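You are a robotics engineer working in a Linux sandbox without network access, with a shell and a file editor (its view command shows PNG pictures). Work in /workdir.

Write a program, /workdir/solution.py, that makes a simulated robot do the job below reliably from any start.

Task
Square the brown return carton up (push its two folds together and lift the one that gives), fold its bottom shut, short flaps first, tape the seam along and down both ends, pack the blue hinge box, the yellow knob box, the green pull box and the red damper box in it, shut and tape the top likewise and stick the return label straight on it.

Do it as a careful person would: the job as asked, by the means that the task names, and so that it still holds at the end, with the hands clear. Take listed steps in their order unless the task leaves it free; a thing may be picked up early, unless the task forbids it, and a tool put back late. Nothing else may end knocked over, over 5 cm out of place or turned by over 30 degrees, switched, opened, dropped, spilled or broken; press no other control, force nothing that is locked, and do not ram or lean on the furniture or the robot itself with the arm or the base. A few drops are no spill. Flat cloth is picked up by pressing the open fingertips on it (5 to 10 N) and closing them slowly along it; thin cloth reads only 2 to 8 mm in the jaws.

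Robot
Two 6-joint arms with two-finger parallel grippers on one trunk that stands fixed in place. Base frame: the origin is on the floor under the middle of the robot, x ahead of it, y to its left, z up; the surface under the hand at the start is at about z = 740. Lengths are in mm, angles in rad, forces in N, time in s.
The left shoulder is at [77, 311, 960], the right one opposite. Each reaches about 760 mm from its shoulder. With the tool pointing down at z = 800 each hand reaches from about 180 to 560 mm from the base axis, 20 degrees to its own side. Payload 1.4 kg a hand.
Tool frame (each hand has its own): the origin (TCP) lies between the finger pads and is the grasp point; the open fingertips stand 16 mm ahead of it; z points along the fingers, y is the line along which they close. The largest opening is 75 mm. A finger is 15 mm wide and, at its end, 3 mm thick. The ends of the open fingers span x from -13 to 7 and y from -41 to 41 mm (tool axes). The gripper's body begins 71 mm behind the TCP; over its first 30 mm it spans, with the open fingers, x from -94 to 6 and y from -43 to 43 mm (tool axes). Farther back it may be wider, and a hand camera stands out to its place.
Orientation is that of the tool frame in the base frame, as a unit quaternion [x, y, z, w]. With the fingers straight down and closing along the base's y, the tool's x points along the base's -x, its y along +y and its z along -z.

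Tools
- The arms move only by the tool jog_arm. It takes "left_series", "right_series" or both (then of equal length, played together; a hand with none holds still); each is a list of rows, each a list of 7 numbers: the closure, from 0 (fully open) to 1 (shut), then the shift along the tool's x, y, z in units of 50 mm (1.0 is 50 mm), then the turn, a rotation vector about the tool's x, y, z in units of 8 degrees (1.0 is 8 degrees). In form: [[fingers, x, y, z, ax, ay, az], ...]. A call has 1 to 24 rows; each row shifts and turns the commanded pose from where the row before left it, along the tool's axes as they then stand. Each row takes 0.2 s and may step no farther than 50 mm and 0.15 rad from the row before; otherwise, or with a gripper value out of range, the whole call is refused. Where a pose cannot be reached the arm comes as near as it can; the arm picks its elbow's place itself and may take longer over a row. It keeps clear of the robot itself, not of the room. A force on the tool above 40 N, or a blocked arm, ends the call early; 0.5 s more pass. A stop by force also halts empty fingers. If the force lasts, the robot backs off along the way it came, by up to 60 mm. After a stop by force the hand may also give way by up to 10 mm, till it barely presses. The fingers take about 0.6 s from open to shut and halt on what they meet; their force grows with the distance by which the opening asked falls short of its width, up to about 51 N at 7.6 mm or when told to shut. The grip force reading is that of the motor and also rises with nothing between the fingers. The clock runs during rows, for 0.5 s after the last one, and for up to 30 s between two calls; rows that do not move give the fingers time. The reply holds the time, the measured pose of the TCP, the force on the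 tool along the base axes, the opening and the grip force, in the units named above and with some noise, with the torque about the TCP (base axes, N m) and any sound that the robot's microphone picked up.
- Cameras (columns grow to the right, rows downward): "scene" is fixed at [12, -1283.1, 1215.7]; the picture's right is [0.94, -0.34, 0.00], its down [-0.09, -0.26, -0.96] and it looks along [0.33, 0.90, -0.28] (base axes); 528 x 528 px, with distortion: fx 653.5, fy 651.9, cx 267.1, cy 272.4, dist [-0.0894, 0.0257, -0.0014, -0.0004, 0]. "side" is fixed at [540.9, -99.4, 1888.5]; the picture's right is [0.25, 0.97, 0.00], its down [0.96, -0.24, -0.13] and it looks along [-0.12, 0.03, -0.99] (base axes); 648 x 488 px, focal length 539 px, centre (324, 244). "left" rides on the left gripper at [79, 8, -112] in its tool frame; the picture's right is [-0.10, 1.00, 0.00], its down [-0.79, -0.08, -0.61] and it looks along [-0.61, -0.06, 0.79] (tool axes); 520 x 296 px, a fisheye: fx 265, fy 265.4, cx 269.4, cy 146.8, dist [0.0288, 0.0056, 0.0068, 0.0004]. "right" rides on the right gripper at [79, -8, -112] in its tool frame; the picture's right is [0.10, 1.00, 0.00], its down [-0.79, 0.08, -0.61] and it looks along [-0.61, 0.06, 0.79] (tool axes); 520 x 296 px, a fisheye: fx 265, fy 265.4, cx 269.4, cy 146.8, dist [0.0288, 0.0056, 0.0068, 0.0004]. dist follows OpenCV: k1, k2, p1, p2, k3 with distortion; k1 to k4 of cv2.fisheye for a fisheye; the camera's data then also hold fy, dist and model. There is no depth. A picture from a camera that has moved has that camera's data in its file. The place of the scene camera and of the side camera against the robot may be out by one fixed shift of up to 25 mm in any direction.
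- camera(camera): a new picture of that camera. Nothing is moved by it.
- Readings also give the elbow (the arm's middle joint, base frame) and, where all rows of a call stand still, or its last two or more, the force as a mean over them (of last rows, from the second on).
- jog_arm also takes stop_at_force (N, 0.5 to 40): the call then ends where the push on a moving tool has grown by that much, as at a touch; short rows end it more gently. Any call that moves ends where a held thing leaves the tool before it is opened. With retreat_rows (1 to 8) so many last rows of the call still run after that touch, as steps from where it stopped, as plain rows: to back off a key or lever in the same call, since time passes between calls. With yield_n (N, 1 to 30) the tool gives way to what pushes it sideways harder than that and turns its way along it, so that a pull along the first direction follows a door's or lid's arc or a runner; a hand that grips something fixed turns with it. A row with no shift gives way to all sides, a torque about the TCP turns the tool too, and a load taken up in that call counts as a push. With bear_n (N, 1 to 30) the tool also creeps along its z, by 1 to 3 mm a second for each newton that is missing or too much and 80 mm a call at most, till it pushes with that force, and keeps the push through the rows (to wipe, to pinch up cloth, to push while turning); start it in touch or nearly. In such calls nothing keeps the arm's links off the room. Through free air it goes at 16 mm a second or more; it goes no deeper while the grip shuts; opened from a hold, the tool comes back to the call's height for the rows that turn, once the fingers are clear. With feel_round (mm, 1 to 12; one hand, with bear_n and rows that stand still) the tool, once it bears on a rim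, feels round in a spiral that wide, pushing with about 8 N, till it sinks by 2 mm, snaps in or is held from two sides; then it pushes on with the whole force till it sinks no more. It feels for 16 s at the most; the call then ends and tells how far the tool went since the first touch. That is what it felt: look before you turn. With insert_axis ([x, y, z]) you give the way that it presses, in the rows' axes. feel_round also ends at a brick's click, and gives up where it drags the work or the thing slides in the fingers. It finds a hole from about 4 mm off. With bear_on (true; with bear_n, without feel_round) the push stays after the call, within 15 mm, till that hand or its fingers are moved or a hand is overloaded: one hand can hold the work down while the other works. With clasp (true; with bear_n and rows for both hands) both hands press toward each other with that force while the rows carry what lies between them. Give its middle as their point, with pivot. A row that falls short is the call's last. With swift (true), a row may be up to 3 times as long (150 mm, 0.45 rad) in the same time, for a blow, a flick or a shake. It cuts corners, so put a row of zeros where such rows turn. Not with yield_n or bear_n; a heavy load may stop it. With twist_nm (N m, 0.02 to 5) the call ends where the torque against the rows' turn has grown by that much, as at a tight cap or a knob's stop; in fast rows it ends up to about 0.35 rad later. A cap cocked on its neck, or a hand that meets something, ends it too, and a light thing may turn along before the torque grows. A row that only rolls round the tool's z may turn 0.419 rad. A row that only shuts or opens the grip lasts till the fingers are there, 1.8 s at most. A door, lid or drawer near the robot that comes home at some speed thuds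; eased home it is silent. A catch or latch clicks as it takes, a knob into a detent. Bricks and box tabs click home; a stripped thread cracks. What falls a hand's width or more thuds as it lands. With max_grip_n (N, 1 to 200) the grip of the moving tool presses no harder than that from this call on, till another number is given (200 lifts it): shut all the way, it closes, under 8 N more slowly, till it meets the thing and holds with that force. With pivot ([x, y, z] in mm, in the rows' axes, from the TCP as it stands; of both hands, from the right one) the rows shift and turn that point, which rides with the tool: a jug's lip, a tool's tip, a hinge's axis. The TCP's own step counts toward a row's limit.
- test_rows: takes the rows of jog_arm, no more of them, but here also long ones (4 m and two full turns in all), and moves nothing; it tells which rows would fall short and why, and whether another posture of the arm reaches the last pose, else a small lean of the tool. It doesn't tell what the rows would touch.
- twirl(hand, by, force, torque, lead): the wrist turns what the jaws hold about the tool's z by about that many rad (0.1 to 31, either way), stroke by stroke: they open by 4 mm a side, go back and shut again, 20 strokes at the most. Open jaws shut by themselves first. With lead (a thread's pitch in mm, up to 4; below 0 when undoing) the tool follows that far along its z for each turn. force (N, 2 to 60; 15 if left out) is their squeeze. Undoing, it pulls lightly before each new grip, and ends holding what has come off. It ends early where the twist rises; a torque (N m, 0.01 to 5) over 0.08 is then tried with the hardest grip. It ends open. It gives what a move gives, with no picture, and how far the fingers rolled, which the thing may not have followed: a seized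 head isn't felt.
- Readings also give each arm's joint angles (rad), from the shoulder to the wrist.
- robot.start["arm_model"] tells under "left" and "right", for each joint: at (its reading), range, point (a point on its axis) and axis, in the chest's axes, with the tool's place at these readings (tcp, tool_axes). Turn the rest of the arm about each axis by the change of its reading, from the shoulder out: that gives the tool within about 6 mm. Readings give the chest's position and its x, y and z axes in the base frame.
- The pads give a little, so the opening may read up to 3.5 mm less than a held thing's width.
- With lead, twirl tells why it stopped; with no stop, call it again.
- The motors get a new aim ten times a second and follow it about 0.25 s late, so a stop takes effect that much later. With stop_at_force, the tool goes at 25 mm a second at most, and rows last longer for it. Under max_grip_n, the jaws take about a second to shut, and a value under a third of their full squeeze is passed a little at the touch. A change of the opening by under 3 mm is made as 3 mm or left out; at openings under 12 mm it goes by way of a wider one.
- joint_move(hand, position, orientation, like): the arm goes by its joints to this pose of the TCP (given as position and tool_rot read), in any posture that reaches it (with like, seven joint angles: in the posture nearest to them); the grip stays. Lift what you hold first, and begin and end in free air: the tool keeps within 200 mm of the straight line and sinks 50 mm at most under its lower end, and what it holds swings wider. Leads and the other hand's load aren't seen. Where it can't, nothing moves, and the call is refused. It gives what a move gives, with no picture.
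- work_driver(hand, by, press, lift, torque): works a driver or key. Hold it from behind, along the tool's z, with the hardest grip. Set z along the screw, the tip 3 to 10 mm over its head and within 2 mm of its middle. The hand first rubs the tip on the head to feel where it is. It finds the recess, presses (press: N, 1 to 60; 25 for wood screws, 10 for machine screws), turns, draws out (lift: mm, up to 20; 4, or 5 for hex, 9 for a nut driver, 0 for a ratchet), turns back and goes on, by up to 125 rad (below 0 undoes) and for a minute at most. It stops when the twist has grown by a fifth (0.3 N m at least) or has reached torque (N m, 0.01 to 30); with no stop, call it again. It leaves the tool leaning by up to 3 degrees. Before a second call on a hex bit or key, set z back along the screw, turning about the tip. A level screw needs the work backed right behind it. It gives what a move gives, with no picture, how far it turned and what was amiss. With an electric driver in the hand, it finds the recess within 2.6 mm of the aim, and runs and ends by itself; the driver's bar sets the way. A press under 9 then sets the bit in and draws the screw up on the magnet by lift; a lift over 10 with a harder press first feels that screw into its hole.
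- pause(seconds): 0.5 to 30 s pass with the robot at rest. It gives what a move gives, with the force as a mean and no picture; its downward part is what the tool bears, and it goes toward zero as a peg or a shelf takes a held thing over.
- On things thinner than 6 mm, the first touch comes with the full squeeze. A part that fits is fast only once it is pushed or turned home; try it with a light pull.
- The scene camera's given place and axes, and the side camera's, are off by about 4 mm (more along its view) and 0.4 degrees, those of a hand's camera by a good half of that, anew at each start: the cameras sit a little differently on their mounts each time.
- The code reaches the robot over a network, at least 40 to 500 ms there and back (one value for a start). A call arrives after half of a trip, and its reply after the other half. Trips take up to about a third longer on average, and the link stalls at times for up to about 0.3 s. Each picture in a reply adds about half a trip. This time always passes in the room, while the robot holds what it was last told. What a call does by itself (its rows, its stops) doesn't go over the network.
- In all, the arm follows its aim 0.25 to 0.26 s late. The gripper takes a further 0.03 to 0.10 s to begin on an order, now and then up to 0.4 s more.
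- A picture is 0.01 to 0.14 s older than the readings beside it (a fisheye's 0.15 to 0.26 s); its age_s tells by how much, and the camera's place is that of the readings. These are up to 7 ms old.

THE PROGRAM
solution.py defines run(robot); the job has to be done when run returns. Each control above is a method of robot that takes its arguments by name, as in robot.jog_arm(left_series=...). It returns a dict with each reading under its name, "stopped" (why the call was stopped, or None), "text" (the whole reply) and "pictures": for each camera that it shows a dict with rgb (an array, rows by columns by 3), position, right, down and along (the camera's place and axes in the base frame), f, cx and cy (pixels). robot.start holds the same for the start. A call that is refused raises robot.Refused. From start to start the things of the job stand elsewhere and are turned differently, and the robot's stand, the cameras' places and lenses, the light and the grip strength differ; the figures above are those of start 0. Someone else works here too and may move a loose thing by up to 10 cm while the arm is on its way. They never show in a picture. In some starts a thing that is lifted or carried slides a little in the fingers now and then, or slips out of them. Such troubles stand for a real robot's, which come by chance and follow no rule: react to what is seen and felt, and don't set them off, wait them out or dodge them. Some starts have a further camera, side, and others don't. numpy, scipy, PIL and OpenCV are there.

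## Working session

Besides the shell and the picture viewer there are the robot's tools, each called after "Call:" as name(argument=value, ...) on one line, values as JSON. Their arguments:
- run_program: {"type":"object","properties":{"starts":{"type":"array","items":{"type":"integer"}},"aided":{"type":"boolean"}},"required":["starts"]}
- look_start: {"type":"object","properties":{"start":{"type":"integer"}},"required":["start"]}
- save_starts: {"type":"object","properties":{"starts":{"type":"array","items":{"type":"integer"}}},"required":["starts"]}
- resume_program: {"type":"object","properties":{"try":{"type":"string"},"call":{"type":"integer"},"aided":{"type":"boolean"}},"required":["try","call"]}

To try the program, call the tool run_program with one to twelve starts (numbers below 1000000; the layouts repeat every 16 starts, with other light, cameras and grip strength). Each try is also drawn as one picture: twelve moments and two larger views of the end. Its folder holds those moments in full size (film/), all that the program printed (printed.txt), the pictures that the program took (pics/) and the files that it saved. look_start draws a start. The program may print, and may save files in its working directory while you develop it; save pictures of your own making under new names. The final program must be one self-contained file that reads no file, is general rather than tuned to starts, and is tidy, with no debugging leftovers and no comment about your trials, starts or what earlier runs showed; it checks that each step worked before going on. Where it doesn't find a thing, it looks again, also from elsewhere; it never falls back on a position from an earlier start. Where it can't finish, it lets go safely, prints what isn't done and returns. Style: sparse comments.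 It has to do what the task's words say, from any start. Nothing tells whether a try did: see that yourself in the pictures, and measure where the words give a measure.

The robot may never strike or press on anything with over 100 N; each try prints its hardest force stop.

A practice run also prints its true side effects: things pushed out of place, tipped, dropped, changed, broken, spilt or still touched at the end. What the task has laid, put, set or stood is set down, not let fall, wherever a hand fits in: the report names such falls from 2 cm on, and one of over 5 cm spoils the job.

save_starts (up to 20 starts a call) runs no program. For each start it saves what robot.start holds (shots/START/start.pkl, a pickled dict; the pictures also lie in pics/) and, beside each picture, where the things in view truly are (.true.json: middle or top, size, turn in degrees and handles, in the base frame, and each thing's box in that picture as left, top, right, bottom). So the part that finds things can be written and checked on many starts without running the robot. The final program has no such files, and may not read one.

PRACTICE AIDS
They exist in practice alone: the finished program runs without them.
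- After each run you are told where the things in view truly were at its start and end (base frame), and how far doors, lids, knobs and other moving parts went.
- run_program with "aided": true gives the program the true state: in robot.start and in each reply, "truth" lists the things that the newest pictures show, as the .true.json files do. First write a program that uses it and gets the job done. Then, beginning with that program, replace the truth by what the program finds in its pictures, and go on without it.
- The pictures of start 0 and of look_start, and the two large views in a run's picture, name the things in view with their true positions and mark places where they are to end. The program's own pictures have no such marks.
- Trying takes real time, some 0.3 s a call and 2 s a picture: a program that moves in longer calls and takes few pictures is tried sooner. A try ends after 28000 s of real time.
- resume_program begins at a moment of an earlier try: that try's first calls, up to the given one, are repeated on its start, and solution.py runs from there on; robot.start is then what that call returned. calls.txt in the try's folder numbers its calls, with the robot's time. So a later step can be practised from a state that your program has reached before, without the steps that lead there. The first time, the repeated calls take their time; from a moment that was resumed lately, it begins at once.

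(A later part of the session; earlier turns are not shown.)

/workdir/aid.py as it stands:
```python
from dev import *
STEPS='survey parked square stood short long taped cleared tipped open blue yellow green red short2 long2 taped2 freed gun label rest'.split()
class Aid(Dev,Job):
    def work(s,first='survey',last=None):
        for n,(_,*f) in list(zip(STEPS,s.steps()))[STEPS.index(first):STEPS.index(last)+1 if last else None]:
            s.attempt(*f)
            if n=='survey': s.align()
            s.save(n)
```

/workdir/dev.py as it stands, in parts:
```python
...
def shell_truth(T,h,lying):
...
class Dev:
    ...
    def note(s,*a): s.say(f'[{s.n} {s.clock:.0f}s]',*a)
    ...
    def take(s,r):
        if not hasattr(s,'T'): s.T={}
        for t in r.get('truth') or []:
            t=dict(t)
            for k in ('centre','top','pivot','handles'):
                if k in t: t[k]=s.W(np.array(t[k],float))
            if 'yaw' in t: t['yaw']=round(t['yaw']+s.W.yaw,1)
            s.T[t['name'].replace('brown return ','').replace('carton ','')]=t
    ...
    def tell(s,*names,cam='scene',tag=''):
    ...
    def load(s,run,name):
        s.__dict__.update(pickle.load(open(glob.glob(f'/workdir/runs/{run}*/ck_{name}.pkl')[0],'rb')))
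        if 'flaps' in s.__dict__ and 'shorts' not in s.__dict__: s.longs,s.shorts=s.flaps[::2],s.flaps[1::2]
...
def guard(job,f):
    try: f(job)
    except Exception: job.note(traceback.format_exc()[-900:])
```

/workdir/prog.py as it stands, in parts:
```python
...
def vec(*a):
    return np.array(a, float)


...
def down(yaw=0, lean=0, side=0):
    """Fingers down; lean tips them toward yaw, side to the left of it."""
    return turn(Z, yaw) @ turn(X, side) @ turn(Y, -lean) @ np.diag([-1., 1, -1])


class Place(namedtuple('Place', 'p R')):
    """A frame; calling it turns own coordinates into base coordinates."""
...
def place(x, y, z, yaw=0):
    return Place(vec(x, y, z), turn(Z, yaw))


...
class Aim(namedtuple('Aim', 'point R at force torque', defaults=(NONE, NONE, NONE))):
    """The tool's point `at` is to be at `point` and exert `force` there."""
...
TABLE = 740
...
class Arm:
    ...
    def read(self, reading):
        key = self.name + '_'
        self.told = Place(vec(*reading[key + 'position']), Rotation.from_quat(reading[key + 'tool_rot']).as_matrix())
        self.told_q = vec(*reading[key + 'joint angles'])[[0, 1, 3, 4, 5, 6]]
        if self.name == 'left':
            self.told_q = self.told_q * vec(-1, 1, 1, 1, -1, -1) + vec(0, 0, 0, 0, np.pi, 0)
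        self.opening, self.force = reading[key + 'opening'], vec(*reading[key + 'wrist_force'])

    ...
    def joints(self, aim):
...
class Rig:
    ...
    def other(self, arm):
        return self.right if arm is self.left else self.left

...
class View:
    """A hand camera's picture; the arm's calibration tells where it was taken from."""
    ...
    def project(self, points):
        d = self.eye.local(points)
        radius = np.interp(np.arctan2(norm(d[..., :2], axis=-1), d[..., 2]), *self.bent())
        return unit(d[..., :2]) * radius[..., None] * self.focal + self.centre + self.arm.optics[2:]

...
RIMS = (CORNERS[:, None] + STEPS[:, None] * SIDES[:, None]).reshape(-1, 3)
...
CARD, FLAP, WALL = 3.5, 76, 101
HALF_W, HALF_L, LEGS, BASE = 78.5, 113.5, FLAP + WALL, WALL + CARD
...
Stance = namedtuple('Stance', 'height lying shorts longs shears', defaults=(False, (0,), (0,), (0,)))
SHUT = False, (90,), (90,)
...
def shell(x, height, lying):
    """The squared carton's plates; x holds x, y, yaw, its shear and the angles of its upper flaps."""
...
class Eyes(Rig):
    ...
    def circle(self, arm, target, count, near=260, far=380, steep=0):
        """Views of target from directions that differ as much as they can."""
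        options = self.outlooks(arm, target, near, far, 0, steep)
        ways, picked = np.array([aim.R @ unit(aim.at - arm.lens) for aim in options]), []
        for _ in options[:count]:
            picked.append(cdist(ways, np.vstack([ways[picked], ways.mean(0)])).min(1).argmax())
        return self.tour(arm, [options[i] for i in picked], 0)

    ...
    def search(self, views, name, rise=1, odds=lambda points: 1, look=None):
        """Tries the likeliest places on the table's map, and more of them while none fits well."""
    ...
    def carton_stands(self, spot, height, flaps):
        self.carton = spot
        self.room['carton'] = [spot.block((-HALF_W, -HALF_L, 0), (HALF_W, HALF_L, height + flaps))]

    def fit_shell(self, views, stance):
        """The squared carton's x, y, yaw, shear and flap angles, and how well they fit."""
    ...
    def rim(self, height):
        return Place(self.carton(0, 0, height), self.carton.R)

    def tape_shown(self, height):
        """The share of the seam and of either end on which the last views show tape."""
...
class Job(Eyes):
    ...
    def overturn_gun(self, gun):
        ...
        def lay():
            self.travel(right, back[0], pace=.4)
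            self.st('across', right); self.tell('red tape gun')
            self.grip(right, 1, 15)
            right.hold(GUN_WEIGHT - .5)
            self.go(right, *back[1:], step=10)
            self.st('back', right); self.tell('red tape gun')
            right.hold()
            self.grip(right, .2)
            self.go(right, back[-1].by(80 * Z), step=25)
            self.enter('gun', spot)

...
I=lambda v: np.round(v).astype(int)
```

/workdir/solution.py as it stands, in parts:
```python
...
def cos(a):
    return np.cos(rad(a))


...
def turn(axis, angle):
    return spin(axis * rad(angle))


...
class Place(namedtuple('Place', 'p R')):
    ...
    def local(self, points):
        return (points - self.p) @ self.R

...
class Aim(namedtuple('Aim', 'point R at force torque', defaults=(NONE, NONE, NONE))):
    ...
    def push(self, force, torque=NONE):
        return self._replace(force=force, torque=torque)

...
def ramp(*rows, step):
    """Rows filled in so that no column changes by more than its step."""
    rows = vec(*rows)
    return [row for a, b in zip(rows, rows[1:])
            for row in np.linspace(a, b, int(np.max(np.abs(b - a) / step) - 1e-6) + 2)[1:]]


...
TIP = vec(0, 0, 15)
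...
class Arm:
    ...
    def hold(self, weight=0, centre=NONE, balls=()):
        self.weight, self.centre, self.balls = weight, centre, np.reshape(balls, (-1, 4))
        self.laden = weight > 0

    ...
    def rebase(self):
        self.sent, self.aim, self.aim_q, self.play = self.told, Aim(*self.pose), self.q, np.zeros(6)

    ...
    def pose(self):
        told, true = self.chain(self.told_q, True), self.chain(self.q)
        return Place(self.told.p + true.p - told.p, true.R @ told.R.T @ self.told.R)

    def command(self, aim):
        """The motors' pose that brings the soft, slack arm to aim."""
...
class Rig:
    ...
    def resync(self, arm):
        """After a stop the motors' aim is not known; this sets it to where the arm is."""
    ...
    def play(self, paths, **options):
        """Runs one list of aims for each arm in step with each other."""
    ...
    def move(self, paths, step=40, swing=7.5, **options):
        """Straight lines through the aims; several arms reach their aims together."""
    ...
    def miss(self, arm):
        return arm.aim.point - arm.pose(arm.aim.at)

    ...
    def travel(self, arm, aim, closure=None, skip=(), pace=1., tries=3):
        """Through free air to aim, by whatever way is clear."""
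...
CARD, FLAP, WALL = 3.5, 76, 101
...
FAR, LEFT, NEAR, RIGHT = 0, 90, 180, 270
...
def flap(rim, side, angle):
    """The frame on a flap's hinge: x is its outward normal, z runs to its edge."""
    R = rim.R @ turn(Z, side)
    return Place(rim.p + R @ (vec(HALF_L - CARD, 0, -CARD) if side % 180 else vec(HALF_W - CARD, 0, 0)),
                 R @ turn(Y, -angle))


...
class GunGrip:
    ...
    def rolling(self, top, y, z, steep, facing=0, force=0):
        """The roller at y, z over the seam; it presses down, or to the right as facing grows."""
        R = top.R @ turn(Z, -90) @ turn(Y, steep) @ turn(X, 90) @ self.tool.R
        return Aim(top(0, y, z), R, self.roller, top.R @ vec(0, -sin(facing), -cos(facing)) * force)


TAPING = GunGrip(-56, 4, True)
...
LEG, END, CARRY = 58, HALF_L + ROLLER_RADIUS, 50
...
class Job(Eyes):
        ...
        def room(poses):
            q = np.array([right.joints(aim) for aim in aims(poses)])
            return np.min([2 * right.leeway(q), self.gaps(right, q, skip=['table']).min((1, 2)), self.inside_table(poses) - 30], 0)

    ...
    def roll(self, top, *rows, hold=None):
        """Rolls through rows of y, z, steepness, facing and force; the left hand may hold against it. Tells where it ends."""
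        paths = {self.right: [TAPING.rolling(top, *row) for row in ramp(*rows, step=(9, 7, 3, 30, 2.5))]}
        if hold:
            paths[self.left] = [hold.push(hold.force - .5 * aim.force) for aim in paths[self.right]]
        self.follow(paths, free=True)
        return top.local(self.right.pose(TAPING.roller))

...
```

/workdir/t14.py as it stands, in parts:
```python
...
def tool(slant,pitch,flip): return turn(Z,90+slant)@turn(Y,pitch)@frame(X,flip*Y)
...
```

```bash
cd /workdir && cat src/c_rig.py
```

```text
class Rig:
    """Moves the arms in true coordinates, round what is known of the room."""

    def __init__(self, robot):
        self.robot = robot
        self.arms = self.left, self.right = Arm('left', robot.start), Arm('right', robot.start)
        self.random = np.random.default_rng(0)
        chest = place(*robot.start['chest position'])
        self.room = {'robot': [chest.block((-150, -440, -190), (160, 440, -102)),
                               chest.block((-85, -40, -100), (-5, 40, 700))],
                     'table': [chest.block((160, -900, -400), (1200, 900, TABLE - chest.p[2]))]}

    def other(self, arm):
        return self.right if arm is self.left else self.left

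    def call(self, control, **args):
        try:
            reply = getattr(self.robot, control)(**args)
        except self.robot.Refused as refusal:
            raise Trouble(f'{control} was refused: {refusal}')
        if 'left_position' in reply:
            for arm in self.arms:
                arm.read(reply)
        return reply

    def wait(self, seconds):
        self.call('pause', seconds=seconds)

    def resync(self, arm):
        """After a stop the motors' aim is not known; this sets it to where the arm is."""
        for goal in [Place(arm.told.p + up * vec(.5, 0, 1), arm.told.R) for up in (0, 25, 60)]:
            with suppress(Trouble):
                if arm.adrift:
                    self.call('joint_move', hand=arm.name, position=goal.p.tolist(),
                              orientation=Rotation.from_matrix(goal.R).as_quat().tolist())
                    arm.sent, arm.adrift = goal, False

    @staticmethod
    def add_row(series, goal):
        """Adds a row toward the goal to each arm's series; tells whether it gets there."""
        steps = {arm: np.r_[arm.sent.local(to.p) / 50, deg(rotvec(arm.sent.R.T @ to.R)) / 8] for arm, to in goal.items()}
        n = int(max(max(norm(step[:3]) / .98, norm(step[3:]) / 1.06) for step in steps.values())) + 1
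        for arm, step in steps.items():
            series[arm].append(arm.row(step / n))
        return n == 1

    def play(self, paths, **options):
        """Runs one list of aims for each arm in step with each other."""
        goals = [{arm: arm.command(path[min(i, len(path) - 1)]) for arm, path in paths.items()}
                 for i in range(max(map(len, paths.values())))]
        before = {arm: arm.sent for arm in self.arms}
        while goals:
            series, owed = {arm: [] for arm in goals[0]}, [goals]
            while goals and len(owed) < 24:
                goals = goals[self.add_row(series, goals[0]):]
                owed.append(goals)
            eased = {arm: arm.eased() for arm in series}
            if any(eased[arm] is not arm.sent for arm in series):
                self.add_row(series, eased)
            reply = self.call('jog_arm', **{arm.name + '_series': rows for arm, rows in series.items()}, **options)
            for arm in self.arms:
                if reply['stopped'] or any(k.startswith(arm.name) and 'out of reach' in k for k in reply):
                    arm.sent, arm.adrift = arm.sent if arm.weight and not reply['stopped'] else arm.told, True
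            if reply['stopped']:
                let_go = re.search(r'row (\d+) \((\w+) hand\): the held thing left', reply['stopped'])
                if let_go and not getattr(self, let_go[2]).laden:
                    for arm in self.arms:
                        self.resync(arm)
                    goals = [{**before, **goal} for goal in owed[int(let_go[1]) - 1]]
                    continue
                for arm in self.arms:
                    arm.rebase()
                raise (Miss if let_go else Trouble)(reply['stopped'])

    def move(self, paths, step=40, swing=7.5, **options):
        """Straight lines through the aims; several arms reach their aims together."""
        rows = {arm: [] for arm in paths}
        for i in range(max(map(len, paths.values()))):
            legs = {arm: between((rows[arm] or [arm.aim])[-1], path[min(i, len(path) - 1)], step, swing)
                    for arm, path in paths.items()}
            n = max(map(len, legs.values()))
            for arm, leg in legs.items():
                rows[arm] += between((rows[arm] or [arm.aim])[-1], leg[-1], step, swing, n)
        self.play(rows, **options)

    def go(self, arm, *aims, **options):
        self.move({arm: aims}, **options)

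    def grip(self, arm, closure, force=200):
        arm.closure = closure
        self.play({arm: [arm.aim]}, max_grip_n=force)

    def miss(self, arm):
        return arm.aim.point - arm.pose(arm.aim.at)

    def settle(self, *arms):
        """Takes up the joints' slack in free air."""
        for _ in range(2):
            off = [arm for arm in arms if norm(self.miss(arm)) > 1.2]
            for arm in off:
                e = arm.aim_q - arm.q
                more = np.where(e * arm.play > 0, arm.play + e / BACKLASH, np.sign(e) * .8)
                arm.play = np.clip(np.where(np.abs(e) < rad(.08), arm.play, more), -4, 4)
            if off:
                self.play({arm: [arm.aim] for arm in off})

    def follow(self, paths, free=False, gain=.6, most=12):
        """Aim by aim, with a pull that grows against the miss; if free, only across the aim's force."""
        for i in range(max(map(len, paths.values()))):
            aims = {arm: path[min(i, len(path) - 1)] for arm, path in paths.items()}
            across = {arm: np.linalg.svd([aim.force])[2][1:] if free and aim.force.any() else np.eye(3)
                      for arm, aim in aims.items()}
            pull = {arm: axes.T @ axes @ arm.pull for arm, axes in across.items()}
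            self.play({arm: [aim.push(aim.force + pull[arm], aim.torque)] for arm, aim in aims.items()})
            for arm, axes in across.items():
                give = axes @ arm.compliance(arm.aim.point) @ axes.T + .3 * np.eye(len(axes))
                force = pull[arm] + gain * axes.T @ np.linalg.solve(give, axes @ self.miss(arm))
                arm.pull = force * min(1, most / (norm(force) + 1e-9))

    def gaps(self, arm, q, closure=None, skip=(), partner=None):
        """Room left between each ball of the arm and each obstacle; partner lists the other arm's aims."""
        centres, radii = arm.body(q, closure)
        gaps = [distance(centres, block) for name, blocks in self.room.items() if name not in skip for block in blocks]
        shoulder = norm(centres - arm.base, axis=-1) - 65
        shoulder[..., :2] = 1000
        gaps.append(shoulder)
        other = self.other(arm)
        for posture in [other.q] if partner is None else map(other.joints, partner):
            balls, size = other.body(posture)
            gaps.append((cdist(centres.reshape(-1, 3), balls) - size).min(1).reshape(centres.shape[:-1]))
        return np.stack(gaps, -1) - radii[:, None]

    def ease(self, arm, aims, closure=None, skip=(), partner=(), tips=True):
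        """Above 0 where all aims are in reach and clear; larger is more comfortable."""
        q = np.array([arm.joints(aim) for aim in aims])
        leeway = arm.leeway(q).min()
        if leeway < 0:
            return leeway - 100
        gaps = self.gaps(arm, q, closure, skip, partner)
        return min(2 * leeway, (gaps if tips else np.delete(gaps, FINGER_ENDS, 1)).min())

    def freedom(self, arm, *aims):
        """Above 0 where the elbow is bent enough to be steady, and the robot lets the hand come so near itself."""
        q = np.array([arm.joints(aim) for aim in aims]) - arm.offset
        centres, radii = arm.body(q, 0)
        gaps = np.minimum(distance(centres, self.room['robot'][0]) - 28, norm(centres - arm.base, axis=-1) - 77) - radii
        return min(deg(q[:, 2]).min() - 44, gaps[:, HAND].min())

    def route(self, arm, goal, skip):
        ends = np.array([arm.q, goal])
        balls = arm.body(ends)[0]
        for margin, count, slope in ((22, 0, .3), (22, 120, .3), (8, 300, .3), (8, 300, 0)):
            need = self.gaps(arm, ends, skip=skip).min(0)
            need = np.minimum(need, np.r_[[margin] * (need.shape[1] - 1), margin + 25]) - 3

            def clear(q):
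                away = norm(arm.body(q)[0][..., None, :, :] - balls, axis=-1).min(-2)[..., None]
                return (self.gaps(arm, q, skip=skip) > np.clip(need + slope * away, need, np.maximum(need, 4))).all((-1, -2))

            nodes = [arm.joints(Aim(*arm.chain(q)[:2]).back(back).by(up * Z))
                     for q in ends for back, up in product((0, 50, 110), (0, 60, 140))]
            spread = self.random.choice([.1, .25, .5], (count, 1)) * vec(1, .7, .7, 1.2, 1.2, 1)
            mixed = ends[0] + np.clip(self.random.uniform(-.4, 1.4, (count, 1)), 0, 1) * (goal - ends[0])
            nodes = np.vstack([nodes, mixed + spread * self.random.normal(size=(count, 6))])
            nodes = np.vstack([ends, nodes[(arm.leeway(nodes) > 2) & clear(nodes)]])
            path = shortest(nodes, vec(2, 2, 1.5, 1, 1, .7) / .07, clear)
            if path is not None:
                return path
        raise Trouble(f'the {arm.name} arm finds no free way')

    def travel(self, arm, aim, closure=None, skip=(), pace=1., tries=3):
        """Through free air to aim, by whatever way is clear."""
        if arm.reach(aim) < -2:
            raise Trouble(f'a place is out of the {arm.name} arm\'s reach')
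        if arm.adrift:
            arm.rebase()
            self.resync(arm)
        arm.closure, arm.pull = arm.closure if closure is None else closure, NONE
        path, rows = self.route(arm, arm.joints(aim), skip), []
        for a, b in zip(path, path[1:]):
            c = arm.chain(np.linspace(a, b, 21))
            rate = max(norm(np.diff(c.p, axis=0), axis=1).max() / 46,
                       norm(np.diff(c.R, axis=0), axis=(1, 2)).max() / .195, np.abs(b - a).max() / 5)
            c = arm.chain(np.linspace(a, b, int(20 * rate / pace) + 2))
            rows += [Aim(p, R) for p, R in zip(c.p, c.R)][0 if rows else 1:]
        try:
            self.play({arm: rows[:-1] + [aim]})
            if arm.adrift:
                raise Trouble(f'the {arm.name} arm falls short')
        except Trouble as trouble:
            if isinstance(trouble, Miss) or tries == 1 or norm(arm.force) > 15:
                raise
            self.travel(arm, aim, closure, skip, pace / 2, tries - 1)
```

```bash
cd /workdir && cat > t61.py <<'E'
from aid import *
import json,cv2
s=Aid.__new__(Aid); s.load('144_start162','stood'); s.say=print; s.dump=lambda *a,**k:None
ref={v.arm.name:v.mount for v in s.views}
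def view(n):
    name=n.split('_')[1]; arm=getattr(s,name); d='runs/143_start162/pics/'+n
    p=json.load(open(d+'.json')); p['rgb']=cv2.imread(d+'.png')[...,::-1].copy(); p['position']=vec(*p['position'])
    R=Rotation.from_matrix(np.c_[p['right'],p['down'],p['along']]).as_matrix()@ref[name].R.T
    arm.told=Place(p['position']-R@ref[name].p,R)
    seat=arm.seat; arm.seat=Place(arm.base,np.eye(3)); arm.told_q=arm.joints(Aim(*arm.told)); arm.seat=seat; arm.opening=75
    o=s.other(arm); o.told_q=o.joints(Aim(vec(270,460*o.sign,980),down(35*o.sign,15)))
    return View(arm,o,p)
print(s.tape_spot.p,s.tape_spot.yaw)
for names in ('273_left 276_left 279_left 283_right 287_right 290_right','304_left 307_left 310_left 315_right 318_right 321_right','334_left 337_left 340_left 344_right 347_right 351_right'):
    vs=[view(n) for n in names.split()]
    for sh in ((0,),(0,-25,25,-50,50)):
        x,q=s.fit_shell(vs,Stance(LEGS,shears=sh)); print(sh,I(x),round(q,2))
print(s.table.p,s.table.yaw)
E
timeout 300 python3 t61.py
```

```text
[433. -85. 740.] 5.0
(0,) [ 443 -101   -1   -4    3    1    1    1] 0.83
(0, -25, 25, -50, 50) [ 443 -101   -1   -4    3    1    1    1] 0.83
(0,) [433 -84   5  -5   2   1   2   1] 0.79
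(0, -25, 25, -50, 50) [433 -84   5  -5   2   1   2   1] 0.79
(0,) [ 353 -163    9    4   -3    2    2   -1] 0.48
(0, -25, 25, -50, 50) [ 543 -161   32  -55   14    0   -4   21] 0.48
[684.  56.   0.] 0.0
```

```bash
cd /workdir && sed -e "s/'stood')/'square')/" -e "s/^for names in .*/for names in ('242_left 245_left 249_left 253_right 256_right 259_right',):/" -e "s/Stance(LEGS,shears=sh)/Stance(LEGS,True,shears=sh)/" -e "s/print(sh,I(x)/print(sh,x/" t61.py > t62.py && timeout 300 python3 t62.py; grep -l "ledge" runs/*/log.txt | while read f; do awk -v f=$f '/CHECKPOINT square/{a=1} /CHECKPOINT stood/{a=0} a&&/ledge /{print f; exit}' $f; done; python3 - <<'E'
import glob,re
for f in sorted(glob.glob('runs/*_start*/log.txt')):
    L=open(f).read().split('\n')
    try:
        a=next(i for i,l in enumerate(L) if 'CHECKPOINT square' in l)
    except StopIteration: continue
    b=next((i for i,l in enumerate(L) if 'CHECKPOINT short' in l),len(L))
    try: a0=max(i for i in range(a) if 'shell' in L[i])
    except ValueError: continue
    o=[];big=0
    for l in L[a0:b]:
        m=re.search(r'shell \[([^\]]*)\] err \[([^\]]*)\]',l)
        if m: v=m.group(1).split(); e=m.group(2).split(); o.append(f'{v[3]}({int(v[3])-int(e[3])}) L{v[4]},{v[6]} S{v[5]},{v[7]} |'); big=max(big,abs(int(v[3])-int(e[3])))
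        if 'shifted l' in l: o.append('SHIFT')
        if 'ledge ' in l: o.append('RESQ')
    if big>=4: print(f[5:18],*o)
E
```

```text
[433. -85. 740.] 5.0
(0,) [512.6 156.4  -6.3  -1.2  -2.3   1.1  -0.    2.2] 0.63
(0, -25, 25, -50, 50) [512.6 156.4  -6.3  -1.2  -2.3   1.1  -0.    2.2] 0.63
[684.  56.   0.] 0.0
088_start33/l -1(-1) L-1,-1 S1,2 | -5(-5) L2,0 S2,4 | -2(-2) L0,-1 S97,51 |
107_start61/l -4(-4) L1,-5 S1,2 | -4(-4) L2,1 S2,2 | -1(-3) L1,-1 S56,97 |
107_start62/l -2(-1) L-1,-2 S2,3 | -3(-4) L5,1 S2,4 | -2(-3) L2,2 S56,96 |
107_start70/l -3(-3) L1,-2 S1,1 | -5(-5) L1,0 S1,5 | -1(-3) L0,1 S60,97 |
142_start159/ -3(-3) L-1,0 S1,2 | -4(-4) L3,1 S2,3 | -1(-2) L1,-1 S97,96 |
```

```bash
cd /workdir && python3 - <<'E'
s=open('t61.py').read().replace('162','161').replace("'stood'","'long'")
s=s[:s.index('for names')]+'''
print(s.W.p,s.W.yaw)
for names,st in (('366_left 369_left 372_left 376_right 379_right 383_right',Stance(LEGS,False,(90,),(52,))),('533_left 536_left 539_left 544_right 547_right 550_right',Stance(LEGS,*SHUT)),('733_left 736_left 739_left 743_right 746_right 749_right',Stance(LEGS,*SHUT)),('862_left 865_left 868_left 872_right 875_right 878_right',Stance(LEGS,*SHUT)),('990_left 993_left 996_left 1000_right 1003_right 1006_right',Stance(LEGS,*SHUT))):
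    s.views=vs=[view(n) for n in names.split()]
    x,q=s.fit_shell(vs,st); print(x,round(q,2))
    s.carton_stands(place(x[0],x[1],TABLE,x[2]),LEGS,4); s.tape_shown(LEGS)
    ims=[]
    for v in vs:
        im=v.rgb[...,::-1].copy()
        for pl in shell(x,LEGS,False): cv2.polylines(im,[v.project(RIMS[:4]@pl if 0 else pl).astype(np.int32)],True,(0,255,0),1)
        for e in (-1,1):
            for p in v.project(s.rim(LEGS+CARD)(np.linspace(vec(0,e*HALF_L,-10),vec(0,e*HALF_L,-36),4)[:,None]+np.outer((-58,-8,8,58),X))).reshape(-1,2): cv2.circle(im,p.astype(int).tolist(),1,(255,0,0),-1)
        ims.append(im)
    cv2.imwrite('v/f_'+names[:3]+'.png',np.vstack([np.hstack(ims[:3]),np.hstack(ims[3:])]))
'''
open('t63.py','w').write(s)
E
timeout 300 python3 t63.py; cmp runs/143_start161/pics/138_right.png runs/144_start161/pics/138_right.png
```

```text
[433. -85. 740.] 5.0
[-0.1  2.2  0. ] 0.20582816739897197
[439.2 -81.2   6.2   1.5  57.9  98.1  57.3  98.3] 0.56
[352 667s] tape [85  0  0]
[444.3 -91.9   4.8   2.7  91.5  97.8  90.4  86.9] 0.55
[352 667s] tape [100   0 100]
[444.4 -99.7   3.9   3.   95.9  98.   90.   96.5] 0.58
[352 667s] tape [100   0 100]
[441.5 -99.9   3.8   2.5  92.8  96.7  90.7  95.3] 0.59
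[352 667s] tape [100   0 100]
[ 439.2 -100.7    4.7    1.6  100.8   96.5   90.8   97. ] 0.59
[352 667s] tape [100   0 100]
runs/143_start161/pics/138_right.png runs/144_start161/pics/138_right.png differ: byte 44, line 3
```

```bash
cd /workdir && cat > stub_bed.py <<'E'
import sys; sys.path.insert(0,'/workdir')
from aid import *
V=eval(open('/workdir/variant.txt').read())
def leg(b):
    start=b.robot.start; b.load('144_start161','long'); left,right=b.arms
    for a in b.arms: a.read(start)
    b.take(start); right.closure=1; left.closure=.5; right.hold(*TAPING.load); del b.room['gun']
    for a in b.arms: a.rebase()
    top=place(439.2,-81.2,TABLE+LEGS+CARD,6.2); y=23-HALF_L
    right.pull=vec(1.3,-.1,-.2)
    for yy in (-END-10,-END-3): right.sent=right.command(TAPING.rolling(top,yy,-LEG,80,-90,0).push(right.pull))
    def rep(tag):
        b.tell('red tape gun'); g=b.T['red tape gun']
        gun=Place(right.pose.p-right.pose.R@TAPING.tool.R.T@TAPING.tool.p,right.pose.R@TAPING.tool.R.T)
        b.note(tag,'roller',top.local(right.pose(TAPING.roller)),'F',right.force,'gun true-believed',(g['centre']-gun.p)@top.R,'axis',gun.R[:,0]@top.R,{k:v for k,v in g.items() if k in('handles','top','tilt','yaw')})
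    rep('before')
    F,S=V['F'],V['S']
    stroke=[TAPING.rolling(top,*row) for row in ramp((-END,-LEG,S,-90,0),(-END,-LEG,S,-90,F),(-END,-17,S,-90,F),(-END,-6,S,-90,1),(-END,18,80,-90,0),(y,18,78,0,0),(y,12,78,0,6),step=(12,8.5,3,90,2.2))]
    stroke=[aim.push(aim.force+right.pull) for aim in stroke]
    for i in range(0,len(stroke),V['n']):
        b.play({right:stroke[i:i+V['n']]}); rep(i)
    b.roll(top,(y,12,78,0,6),(y,12,78,0,9)); b.roll(top,(y,12,78,0,9),(-70,12,70,0,12),(-20,12,60,0,12)); b.tell()
def short(b):
    start=b.robot.start; b.load('144_start162','stood')
    for a in b.arms: a.read(start); a.closure=0; a.rebase(); a.adrift=True; b.resync(a)
    b.take(start); b.tell(); b.carton_stands(place(433,-84,TABLE,5),LEGS,FLAP+4); b.shear=-5
    b.note('true',shell_truth(b.T,LEGS,False))
    rim=b.rim(LEGS); self=b
    def pusher(arm,angle,off=0,force=0):
        hinge=flap(rim,LEFT if arm is self.left else RIGHT,angle)
        lean,early=np.interp(angle,(0,100,150),(50,35,26)),np.interp(angle,(25,95),(1,0))
        R=rim.R@turn(Y,-30*early)@down(-90*arm.sign,lean)@turn(Z,-90*early*arm.sign)
        return Aim(hinge(CARD+off+2*cos(angle),V['x'],60),R,TIP,-force*hinge.R[:,0])
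    for arm in b.arms: b.travel(arm,pusher(arm,0,45),1)
    b.move({arm:[pusher(arm,0,8)] for arm in b.arms},step=15)
    A=list(range(0,153,8)); n=V['m']
    for i in range(0,len(A),n):
        b.move({arm:[pusher(arm,a,0,np.interp(a,(0,20,130,150),(0,3,3,5))) for a in A[i:i+n]] for arm in b.arms},step=12)
        b.tell(tag=A[i:i+n][-1]); b.note('miss',*[I(b.miss(a)@rim.R) for a in b.arms],*[I(a.force) for a in b.arms])
        if A[i]>70: break
def main(b): (leg if b.robot.start['clock']>700 else short)(b)
def run(robot): guard(Aid(robot),main)
E
echo "dict(F=6.5,S=80,n=24,x=0,m=2)" > variant.txt; cp stub_bed.py solution.py
```

```text
(no output)
```

Call:
resume_program(try="143_start161", call=408, aided=true)

```text
start 161: the program ran to its end; ended at 773 s after 15 calls; force stops 0; side effects: return carton back bottom is still touched; return carton front bottom is still touched; rc gun is still touched; picture: runs/145_start161/film.png
truly, at the start (base frame, mm): brown return carton middle [509.0, 154.0, 742.0], turned -93.0 degrees; blue hinge box middle [502.0, 345.0, 759.0], turned 64.0 degrees; brown return carton inside top [464.0, 156.0, 818.0], turned -93.0 degrees; yellow knob box middle [750.0, 413.0, 759.0], turned 97.0 degrees; green pull box middle [523.0, 512.0, 755.0], turned -48.0 degrees; red damper box middle [682.0, 186.0, 754.0], turned 134.0 degrees; return label middle [572.0, -398.0, 815.0], turned -61.0 degrees; brown return carton back bottom flap middle [413.0, 9.0, 751.0], turned to 0.0 degrees (shut 90.0, open 0.0); brown return carton right bottom flap middle [416.0, -27.0, 744.0], turned to -0.0 degrees (shut 90.0, open 0.0); brown return carton front bottom flap middle [420.0, 158.0, 742.0], turned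 to 0.0 degrees (shut 90.0, open 0.0); brown return carton back wall middle [502.0, 5.0, 751.0], turned to 178.0 degrees (shut 90.0, open 0.0); brown return carton left bottom flap middle [425.0, 193.0, 748.0], turned to 0.0 degrees (shut 90.0, open 0.0); brown return carton left wall middle [510.0, 189.0, 748.0], turned to 2.0 degrees (shut 90.0, open 0.0); brown return carton back top flap middle [591.0, 1.0, 751.0], turned to 0.0 degrees (shut 90.0, open 0.0); red tape gun middle [567.0, -196.0, 769.0], turned 2.0 degrees; brown return carton front top flap middle [597.0, 150.0, 742.0], turned to 0.0 degrees (shut 90.0, open 0.0)
truly, at the end (base frame, mm): brown return carton middle [360.0, -93.0, 866.0], turned -85.0 degrees; blue hinge box middle [502.0, 345.0, 759.0], turned 64.0 degrees; brown return carton inside top [436.0, -86.0, 911.0], turned -85.0 degrees; yellow knob box middle [750.0, 413.0, 759.0], turned 97.0 degrees; green pull box middle [523.0, 512.0, 755.0], turned -48.0 degrees; red damper box middle [682.0, 186.0, 754.0], turned 134.0 degrees; return label middle [572.0, -398.0, 815.0], turned -61.0 degrees; brown return carton front bottom flap middle [398.0, -90.0, 917.0], turned to 90.5 degrees (shut 90.0, open 0.0); brown return carton back bottom flap middle [475.0, -78.0, 917.0], turned to 90.6 degrees (shut 90.0, open 0.0); brown return carton left bottom flap middle [431.0, -10.0, 908.0], turned to 97.7 degrees (shut 90.0, open 0.0); red tape gun middle [450.0, -123.0, 1080.0], turned -86.0 degrees; brown return carton back wall middle [513.0, -74.0, 866.0], turned to 88.4 degrees (shut 90.0, open 0.0); brown return carton left wall middle [426.0, 28.0, 866.0], turned to 91.6 degrees (shut 90.0, open 0.0); brown return carton front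 top flap middle [361.0, -93.0, 778.0], turned to 1.6 degrees (shut 90.0, open 0.0); brown return carton back top flap middle [511.0, -75.0, 778.0], turned to 2.1 degrees (shut 90.0, open 0.0); brown return carton left top flap middle [426.0, 28.0, 782.0], turned to -0.0 degrees (shut 90.0, open 0.0)
truly, parts that move: brown return carton back bottom flap turns from 90 (shut) to 0 (open) degrees: 0 at the start, -10.6 to 90.6 on the way, 90.6 at the end; brown return carton right bottom flap turns from 90 (shut) to 0 (open) degrees: -0 at the start, -0.1 to 154.5 on the way, 93.9 at the end; brown return carton front bottom flap turns from 90 (shut) to 0 (open) degrees: 0 at the start, -0.9 to 90.6 on the way, 90.5 at the end; brown return carton back wall turns from 90 (shut) to 0 (open) degrees: 178 at the start, 45.1 to 178 on the way, 88.4 at the end; brown return carton left bottom flap turns from 90 (shut) to 0 (open) degrees: 0 at the start, 0 to 154.4 on the way, 97.7 at the end; brown return carton left wall turns from 90 (shut) to 0 (open) degrees: 2 at the start, 2 to 134.9 on the way, 91.6 at the end; brown return carton back top flap turns from 90 (shut) to 0 (open) degrees: 0 at the start, -1.4 to 3.6 on the way, 2.1 at the end; brown return carton front top flap turns from 90 (shut) to 0 (open) degrees: 0 at the start, -0.5 to 7.5 on the way, 1.6 at the end
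```

Call:
resume_program(try="143_start162", call=281, aided=true)

```text
start 162: the program ran to its end; ended at 537 s after 18 calls; force stops 0; side effects: return carton left bottom is still touched; return carton right bottom is still touched; picture: runs/146_start162/film.png
truly, at the start (base frame, mm): brown return carton middle [481.0, 154.0, 742.0], turned -81.0 degrees; blue hinge box middle [693.0, 468.0, 759.0], turned -124.0 degrees; brown return carton inside top [437.0, 148.0, 818.0], turned -81.0 degrees; yellow knob box middle [566.0, 566.0, 759.0], turned 174.0 degrees; green pull box middle [677.0, 343.0, 755.0], turned -7.0 degrees; red damper box middle [432.0, 487.0, 754.0], turned 161.0 degrees; return label middle [706.0, -369.0, 815.0], turned -103.0 degrees; brown return carton back bottom flap middle [416.0, -7.0, 751.0], turned to 0.0 degrees (shut 90.0, open 0.0); brown return carton right bottom flap middle [425.0, -41.0, 744.0], turned to -0.0 degrees (shut 90.0, open 0.0); brown return carton front bottom flap middle [393.0, 141.0, 742.0], turned to 0.0 degrees (shut 90.0, open 0.0); brown return carton left bottom flap middle [391.0, 176.0, 748.0], turned to 0.0 degrees (shut 90.0, open 0.0); brown return carton back wall middle [503.0, 6.0, 751.0], turned to 178.0 degrees (shut 90.0, open 0.0); brown return carton right wall middle [509.0, -29.0, 744.0], turned to 2.0 degrees (shut 90.0, open 0.0); brown return carton left wall middle [475.0, 189.0, 748.0], turned to 2.0 degrees (shut 90.0, open 0.0); brown return carton back top flap middle [591.0, 20.0, 751.0], turned to 0.0 degrees (shut 90.0, open 0.0); brown return carton right top flap middle [593.0, -16.0, 744.0], turned to -0.0 degrees (shut 90.0, open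 0.0)
truly, at the end (base frame, mm): brown return carton middle [364.0, -90.0, 866.0], turned -85.0 degrees; blue hinge box middle [693.0, 468.0, 759.0], turned -124.0 degrees; brown return carton inside top [440.0, -83.0, 911.0], turned -85.0 degrees; yellow knob box middle [566.0, 566.0, 759.0], turned 174.0 degrees; green pull box middle [677.0, 343.0, 755.0], turned -7.0 degrees; red damper box middle [432.0, 487.0, 754.0], turned 161.0 degrees; return label middle [706.0, -369.0, 815.0], turned -103.0 degrees; brown return carton right bottom flap middle [448.0, -160.0, 912.0], turned to 92.2 degrees (shut 90.0, open 0.0); brown return carton left bottom flap middle [433.0, -13.0, 914.0], turned to 88.4 degrees (shut 90.0, open 0.0); brown return carton right wall middle [450.0, -198.0, 866.0], turned to 87.4 degrees (shut 90.0, open 0.0); brown return carton left wall middle [432.0, 25.0, 866.0], turned to 87.4 degrees (shut 90.0, open 0.0); brown return carton front bottom flap middle [363.0, -90.0, 955.0], turned to -1.5 degrees (shut 90.0, open 0.0); brown return carton back bottom flap middle [518.0, -84.0, 955.0], turned to -1.5 degrees (shut 90.0, open 0.0); brown return carton back wall middle [517.0, -84.0, 866.0], turned to 92.6 degrees (shut 90.0, open 0.0); brown return carton right top flap middle [449.0, -198.0, 782.0], turned to 0.0 degrees (shut 90.0, open 0.0); brown return carton left top flap middle [432.0, 25.0, 782.0], turned to 0.0 degrees (shut 90.0, open 0.0)
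truly, parts that move: brown return carton back bottom flap turns from 90 (shut) to 0 (open) degrees: 0 at the start, -8.9 to 2 on the way, -1.5 at the end; brown return carton right bottom flap turns from 90 (shut) to 0 (open) degrees: -0 at the start, -0.3 to 92.2 on the way, 92.2 at the end; brown return carton front bottom flap turns from 90 (shut) to 0 (open) degrees: 0 at the start, -3.1 to 0.2 on the way, -1.5 at the end; brown return carton left bottom flap turns from 90 (shut) to 0 (open) degrees: 0 at the start, -0.1 to 88.4 on the way, 88.4 at the end; brown return carton back wall turns from 90 (shut) to 0 (open) degrees: 178 at the start, 47.3 to 178 on the way, 92.6 at the end; brown return carton right wall turns from 90 (shut) to 0 (open) degrees: 2 at the start, 2 to 132.7 on the way, 87.4 at the end; brown return carton left wall turns from 90 (shut) to 0 (open) degrees: 2 at the start, 2 to 132.7 on the way, 87.4 at the end; brown return carton back top flap turns from 90 (shut) to 0 (open) degrees: 0 at the start, 0 to 0.3 on the way, 0.3 at the end
```

```bash
cd /workdir; ls -d runs/14[5-9]*; cat runs/14[56]*/log.txt | cut -c1-330
```

```text
runs/145_start161
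runs/146_start162
[353 667s]  carton [360 -90 866] yaw -85 tilt 90 | bb 90 bt 2 fb 90 ft 2 lb 94 lw 92 rb 94 rw 92 | red tape gun [ 462 -234 1006] -80.8 91
[353 667s] before roller [  -0.3 -128.   -57.4] F [ 0.  -0.8 -3. ] gun true-believed [ 6.7 -1.  -4.5] axis [-0.  -0.2 -1. ] {'yaw': np.float64(-80.8), 'tilt': 91, 'handles': array([[ 457.7, -201.2, 1095. ]])}
[354 762s]  heard: rip, rip
[355 762s]  carton [360 -90 866] yaw -85 tilt 90 | bb 90 bt 2 fb 90 ft 2 lb 94 lw 92 rb 94 rw 92 | red tape gun [ 462 -191 1079] -82.8 90
[355 762s] 0 roller [  2.3 -89.6  13. ] F [ 0.  -1.   4.3] gun true-believed [ 7.1 -1.8 -2.8] axis [-0.  -0.2 -1. ] {'yaw': np.float64(-82.8), 'tilt': 90, 'handles': array([[ 457.5, -156.2, 1167. ]])}
[357 764s] roller [  3 -89  12] [-90  12  78   0   9] [ 0.5 -0.2  0. ] [0. 0. 0.]
[360 767s]  heard: rip
[363 770s]  heard: rip
[364 771s]  right hand out of reach, approached as far as the arm can: row 1 (row 1: the arm would meet the other arm; short by 15.0 mm and 0.017 rad)
[365 772s]  right hand out of reach, approached as far as the arm can: row 1 (row 1: the arm would meet the other arm; short by 18.0 mm and 0.017 rad)
[366 772s]  right hand out of reach, approached as far as the arm can: row 1 (row 1: the arm would meet the other arm; short by 21.0 mm and 0.035 rad)
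[366 772s] roller [ -2 -48  13] [-20  12  60   0  12] [-2.4  3.5  0. ] [0. 0. 0.]
[367 772s]  carton [360 -90 866] yaw -85 tilt 90 | bb 91 bt 2 fb 90 ft 2 lb 98 lw 92 rb 94 rw 92
[262 521s]  carton [355 -85 866] yaw -85 tilt 90 | bb 1 ft 1 lw 84 rw 84
[262 521s] true [432.  -85.    5.4  -5.    1.4  -0.    0.2  -0.3]
[267 530s] 8 carton [354 -85 866] yaw -85 tilt 90 | bb 1 ft 1 lb 5 lw 84 rb 6 rw 84
[267 530s] miss [ 0 -2  1] [0 0 2] [-1  2  0] [ 3 -3  1]
[269 531s] 24 carton [355 -84 866] yaw -85 tilt 90 | bb 1 ft 1 lb 17 lw 84 rb 16 rw 84
[269 531s] miss [-3 -7  2] [-1  8  5] [-2  6  2] [ 2 -6  1]
[271 532s] 40 carton [355 -84 866] yaw -85 tilt 90 | ft 1 lb 32 lw 84 rb 31 rw 84
[271 532s] miss [-5 -9  2] [-3  9  0] [-1  5  2] [ 0 -5  2]
[273 534s] 56 carton [356 -84 866] yaw -85 tilt 90 | bb -2 fb -2 ft 1 lb 47 lw 84 rb 48 rw 84
[273 534s] miss [-4 -9 -2] [-4  9 -3] [0 5 5] [-1 -4  3]
[275 535s] 72 carton [357 -86 866] yaw -85 tilt 90 | bb -3 fb -3 ft 1 lb 64 lw 86 rb 65 rw 86
[275 535s] miss [-5 -7 -6] [-3  9 -7] [-3  4  4] [-2 -3  5]
[277 537s] 88 carton [357 -88 866] yaw -85 tilt 90 | bb -2 fb -2 ft 1 lb 88 lw 87 rb 92 rw 87
[277 537s] miss [-4 -5 -2] [ 0  7 -2] [-1  3  4] [-1 -2  3]
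```

```bash
cd /workdir && cat > bedpic.py <<'E'
import sys,glob,cv2,numpy as np
rows=[]
for r in sys.argv[1:]:
    fs=sorted(glob.glob(f'runs/{r}_start*/pics/*scene.png'))
    fs=[fs[1] if len(fs)>3 else fs[0],fs[-2],fs[-1]]
    ims=[cv2.resize(cv2.imread(f)[150:350,190:390],None,fx=2.6,fy=2.6,interpolation=cv2.INTER_CUBIC) for f in fs]
    cv2.putText(ims[0],r,(3,20),0,.7,(0,255,0),2); rows.append(np.hstack(ims))
cv2.imwrite('v/a.png',np.vstack(rows))
E
ls runs/145_start161/pics; python3 bedpic.py 145; grep -n "GUN_BALLS =\|^ROLLER\|GUN_WEIGHT" -A2 src/e_things.py src/b_arm.py src/a_geom.py | head -30
```

```text
458_scene.json
458_scene.png
460_scene.json
460_scene.png
472_scene.json
472_scene.png
src/e_things.py:9:ROLLER, ROLLER_RADIUS, GUN_WEIGHT, GUN_HEIGHT = vec(141, -50, 0), 12, 5.2, TABLE + 29
src/e_things.py:10:GUN_BALLS = vec(*[(x, -17, 0, 22) for x in (-135, -105, -75, -45, -20)], (37, 9, 0, 56), (95, -20, -3, 27),
src/e_things.py-11-                (118, -30, 0, 26), (141, -50, -14, 17), (141, -50, 14, 17))
src/e_things.py-12-
--
src/e_things.py:96:        self.load = GUN_WEIGHT, self.tool.local(vec(-6, -10, 0)), np.c_[self.tool.local(GUN_BALLS[:, :3]), GUN_BALLS[:, 3]]
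src/e_things.py-97-
src/e_things.py-98-    def on(self, gun):
--
src/b_arm.py:105:        if self.weight < GUN_WEIGHT or abs(lead) < 41:
src/b_arm.py-106-            return self.sent
src/b_arm.py-107-        return Place(*self.chain(q - 22 * np.sign(lead) * soft / (soft @ up))[:2])
```

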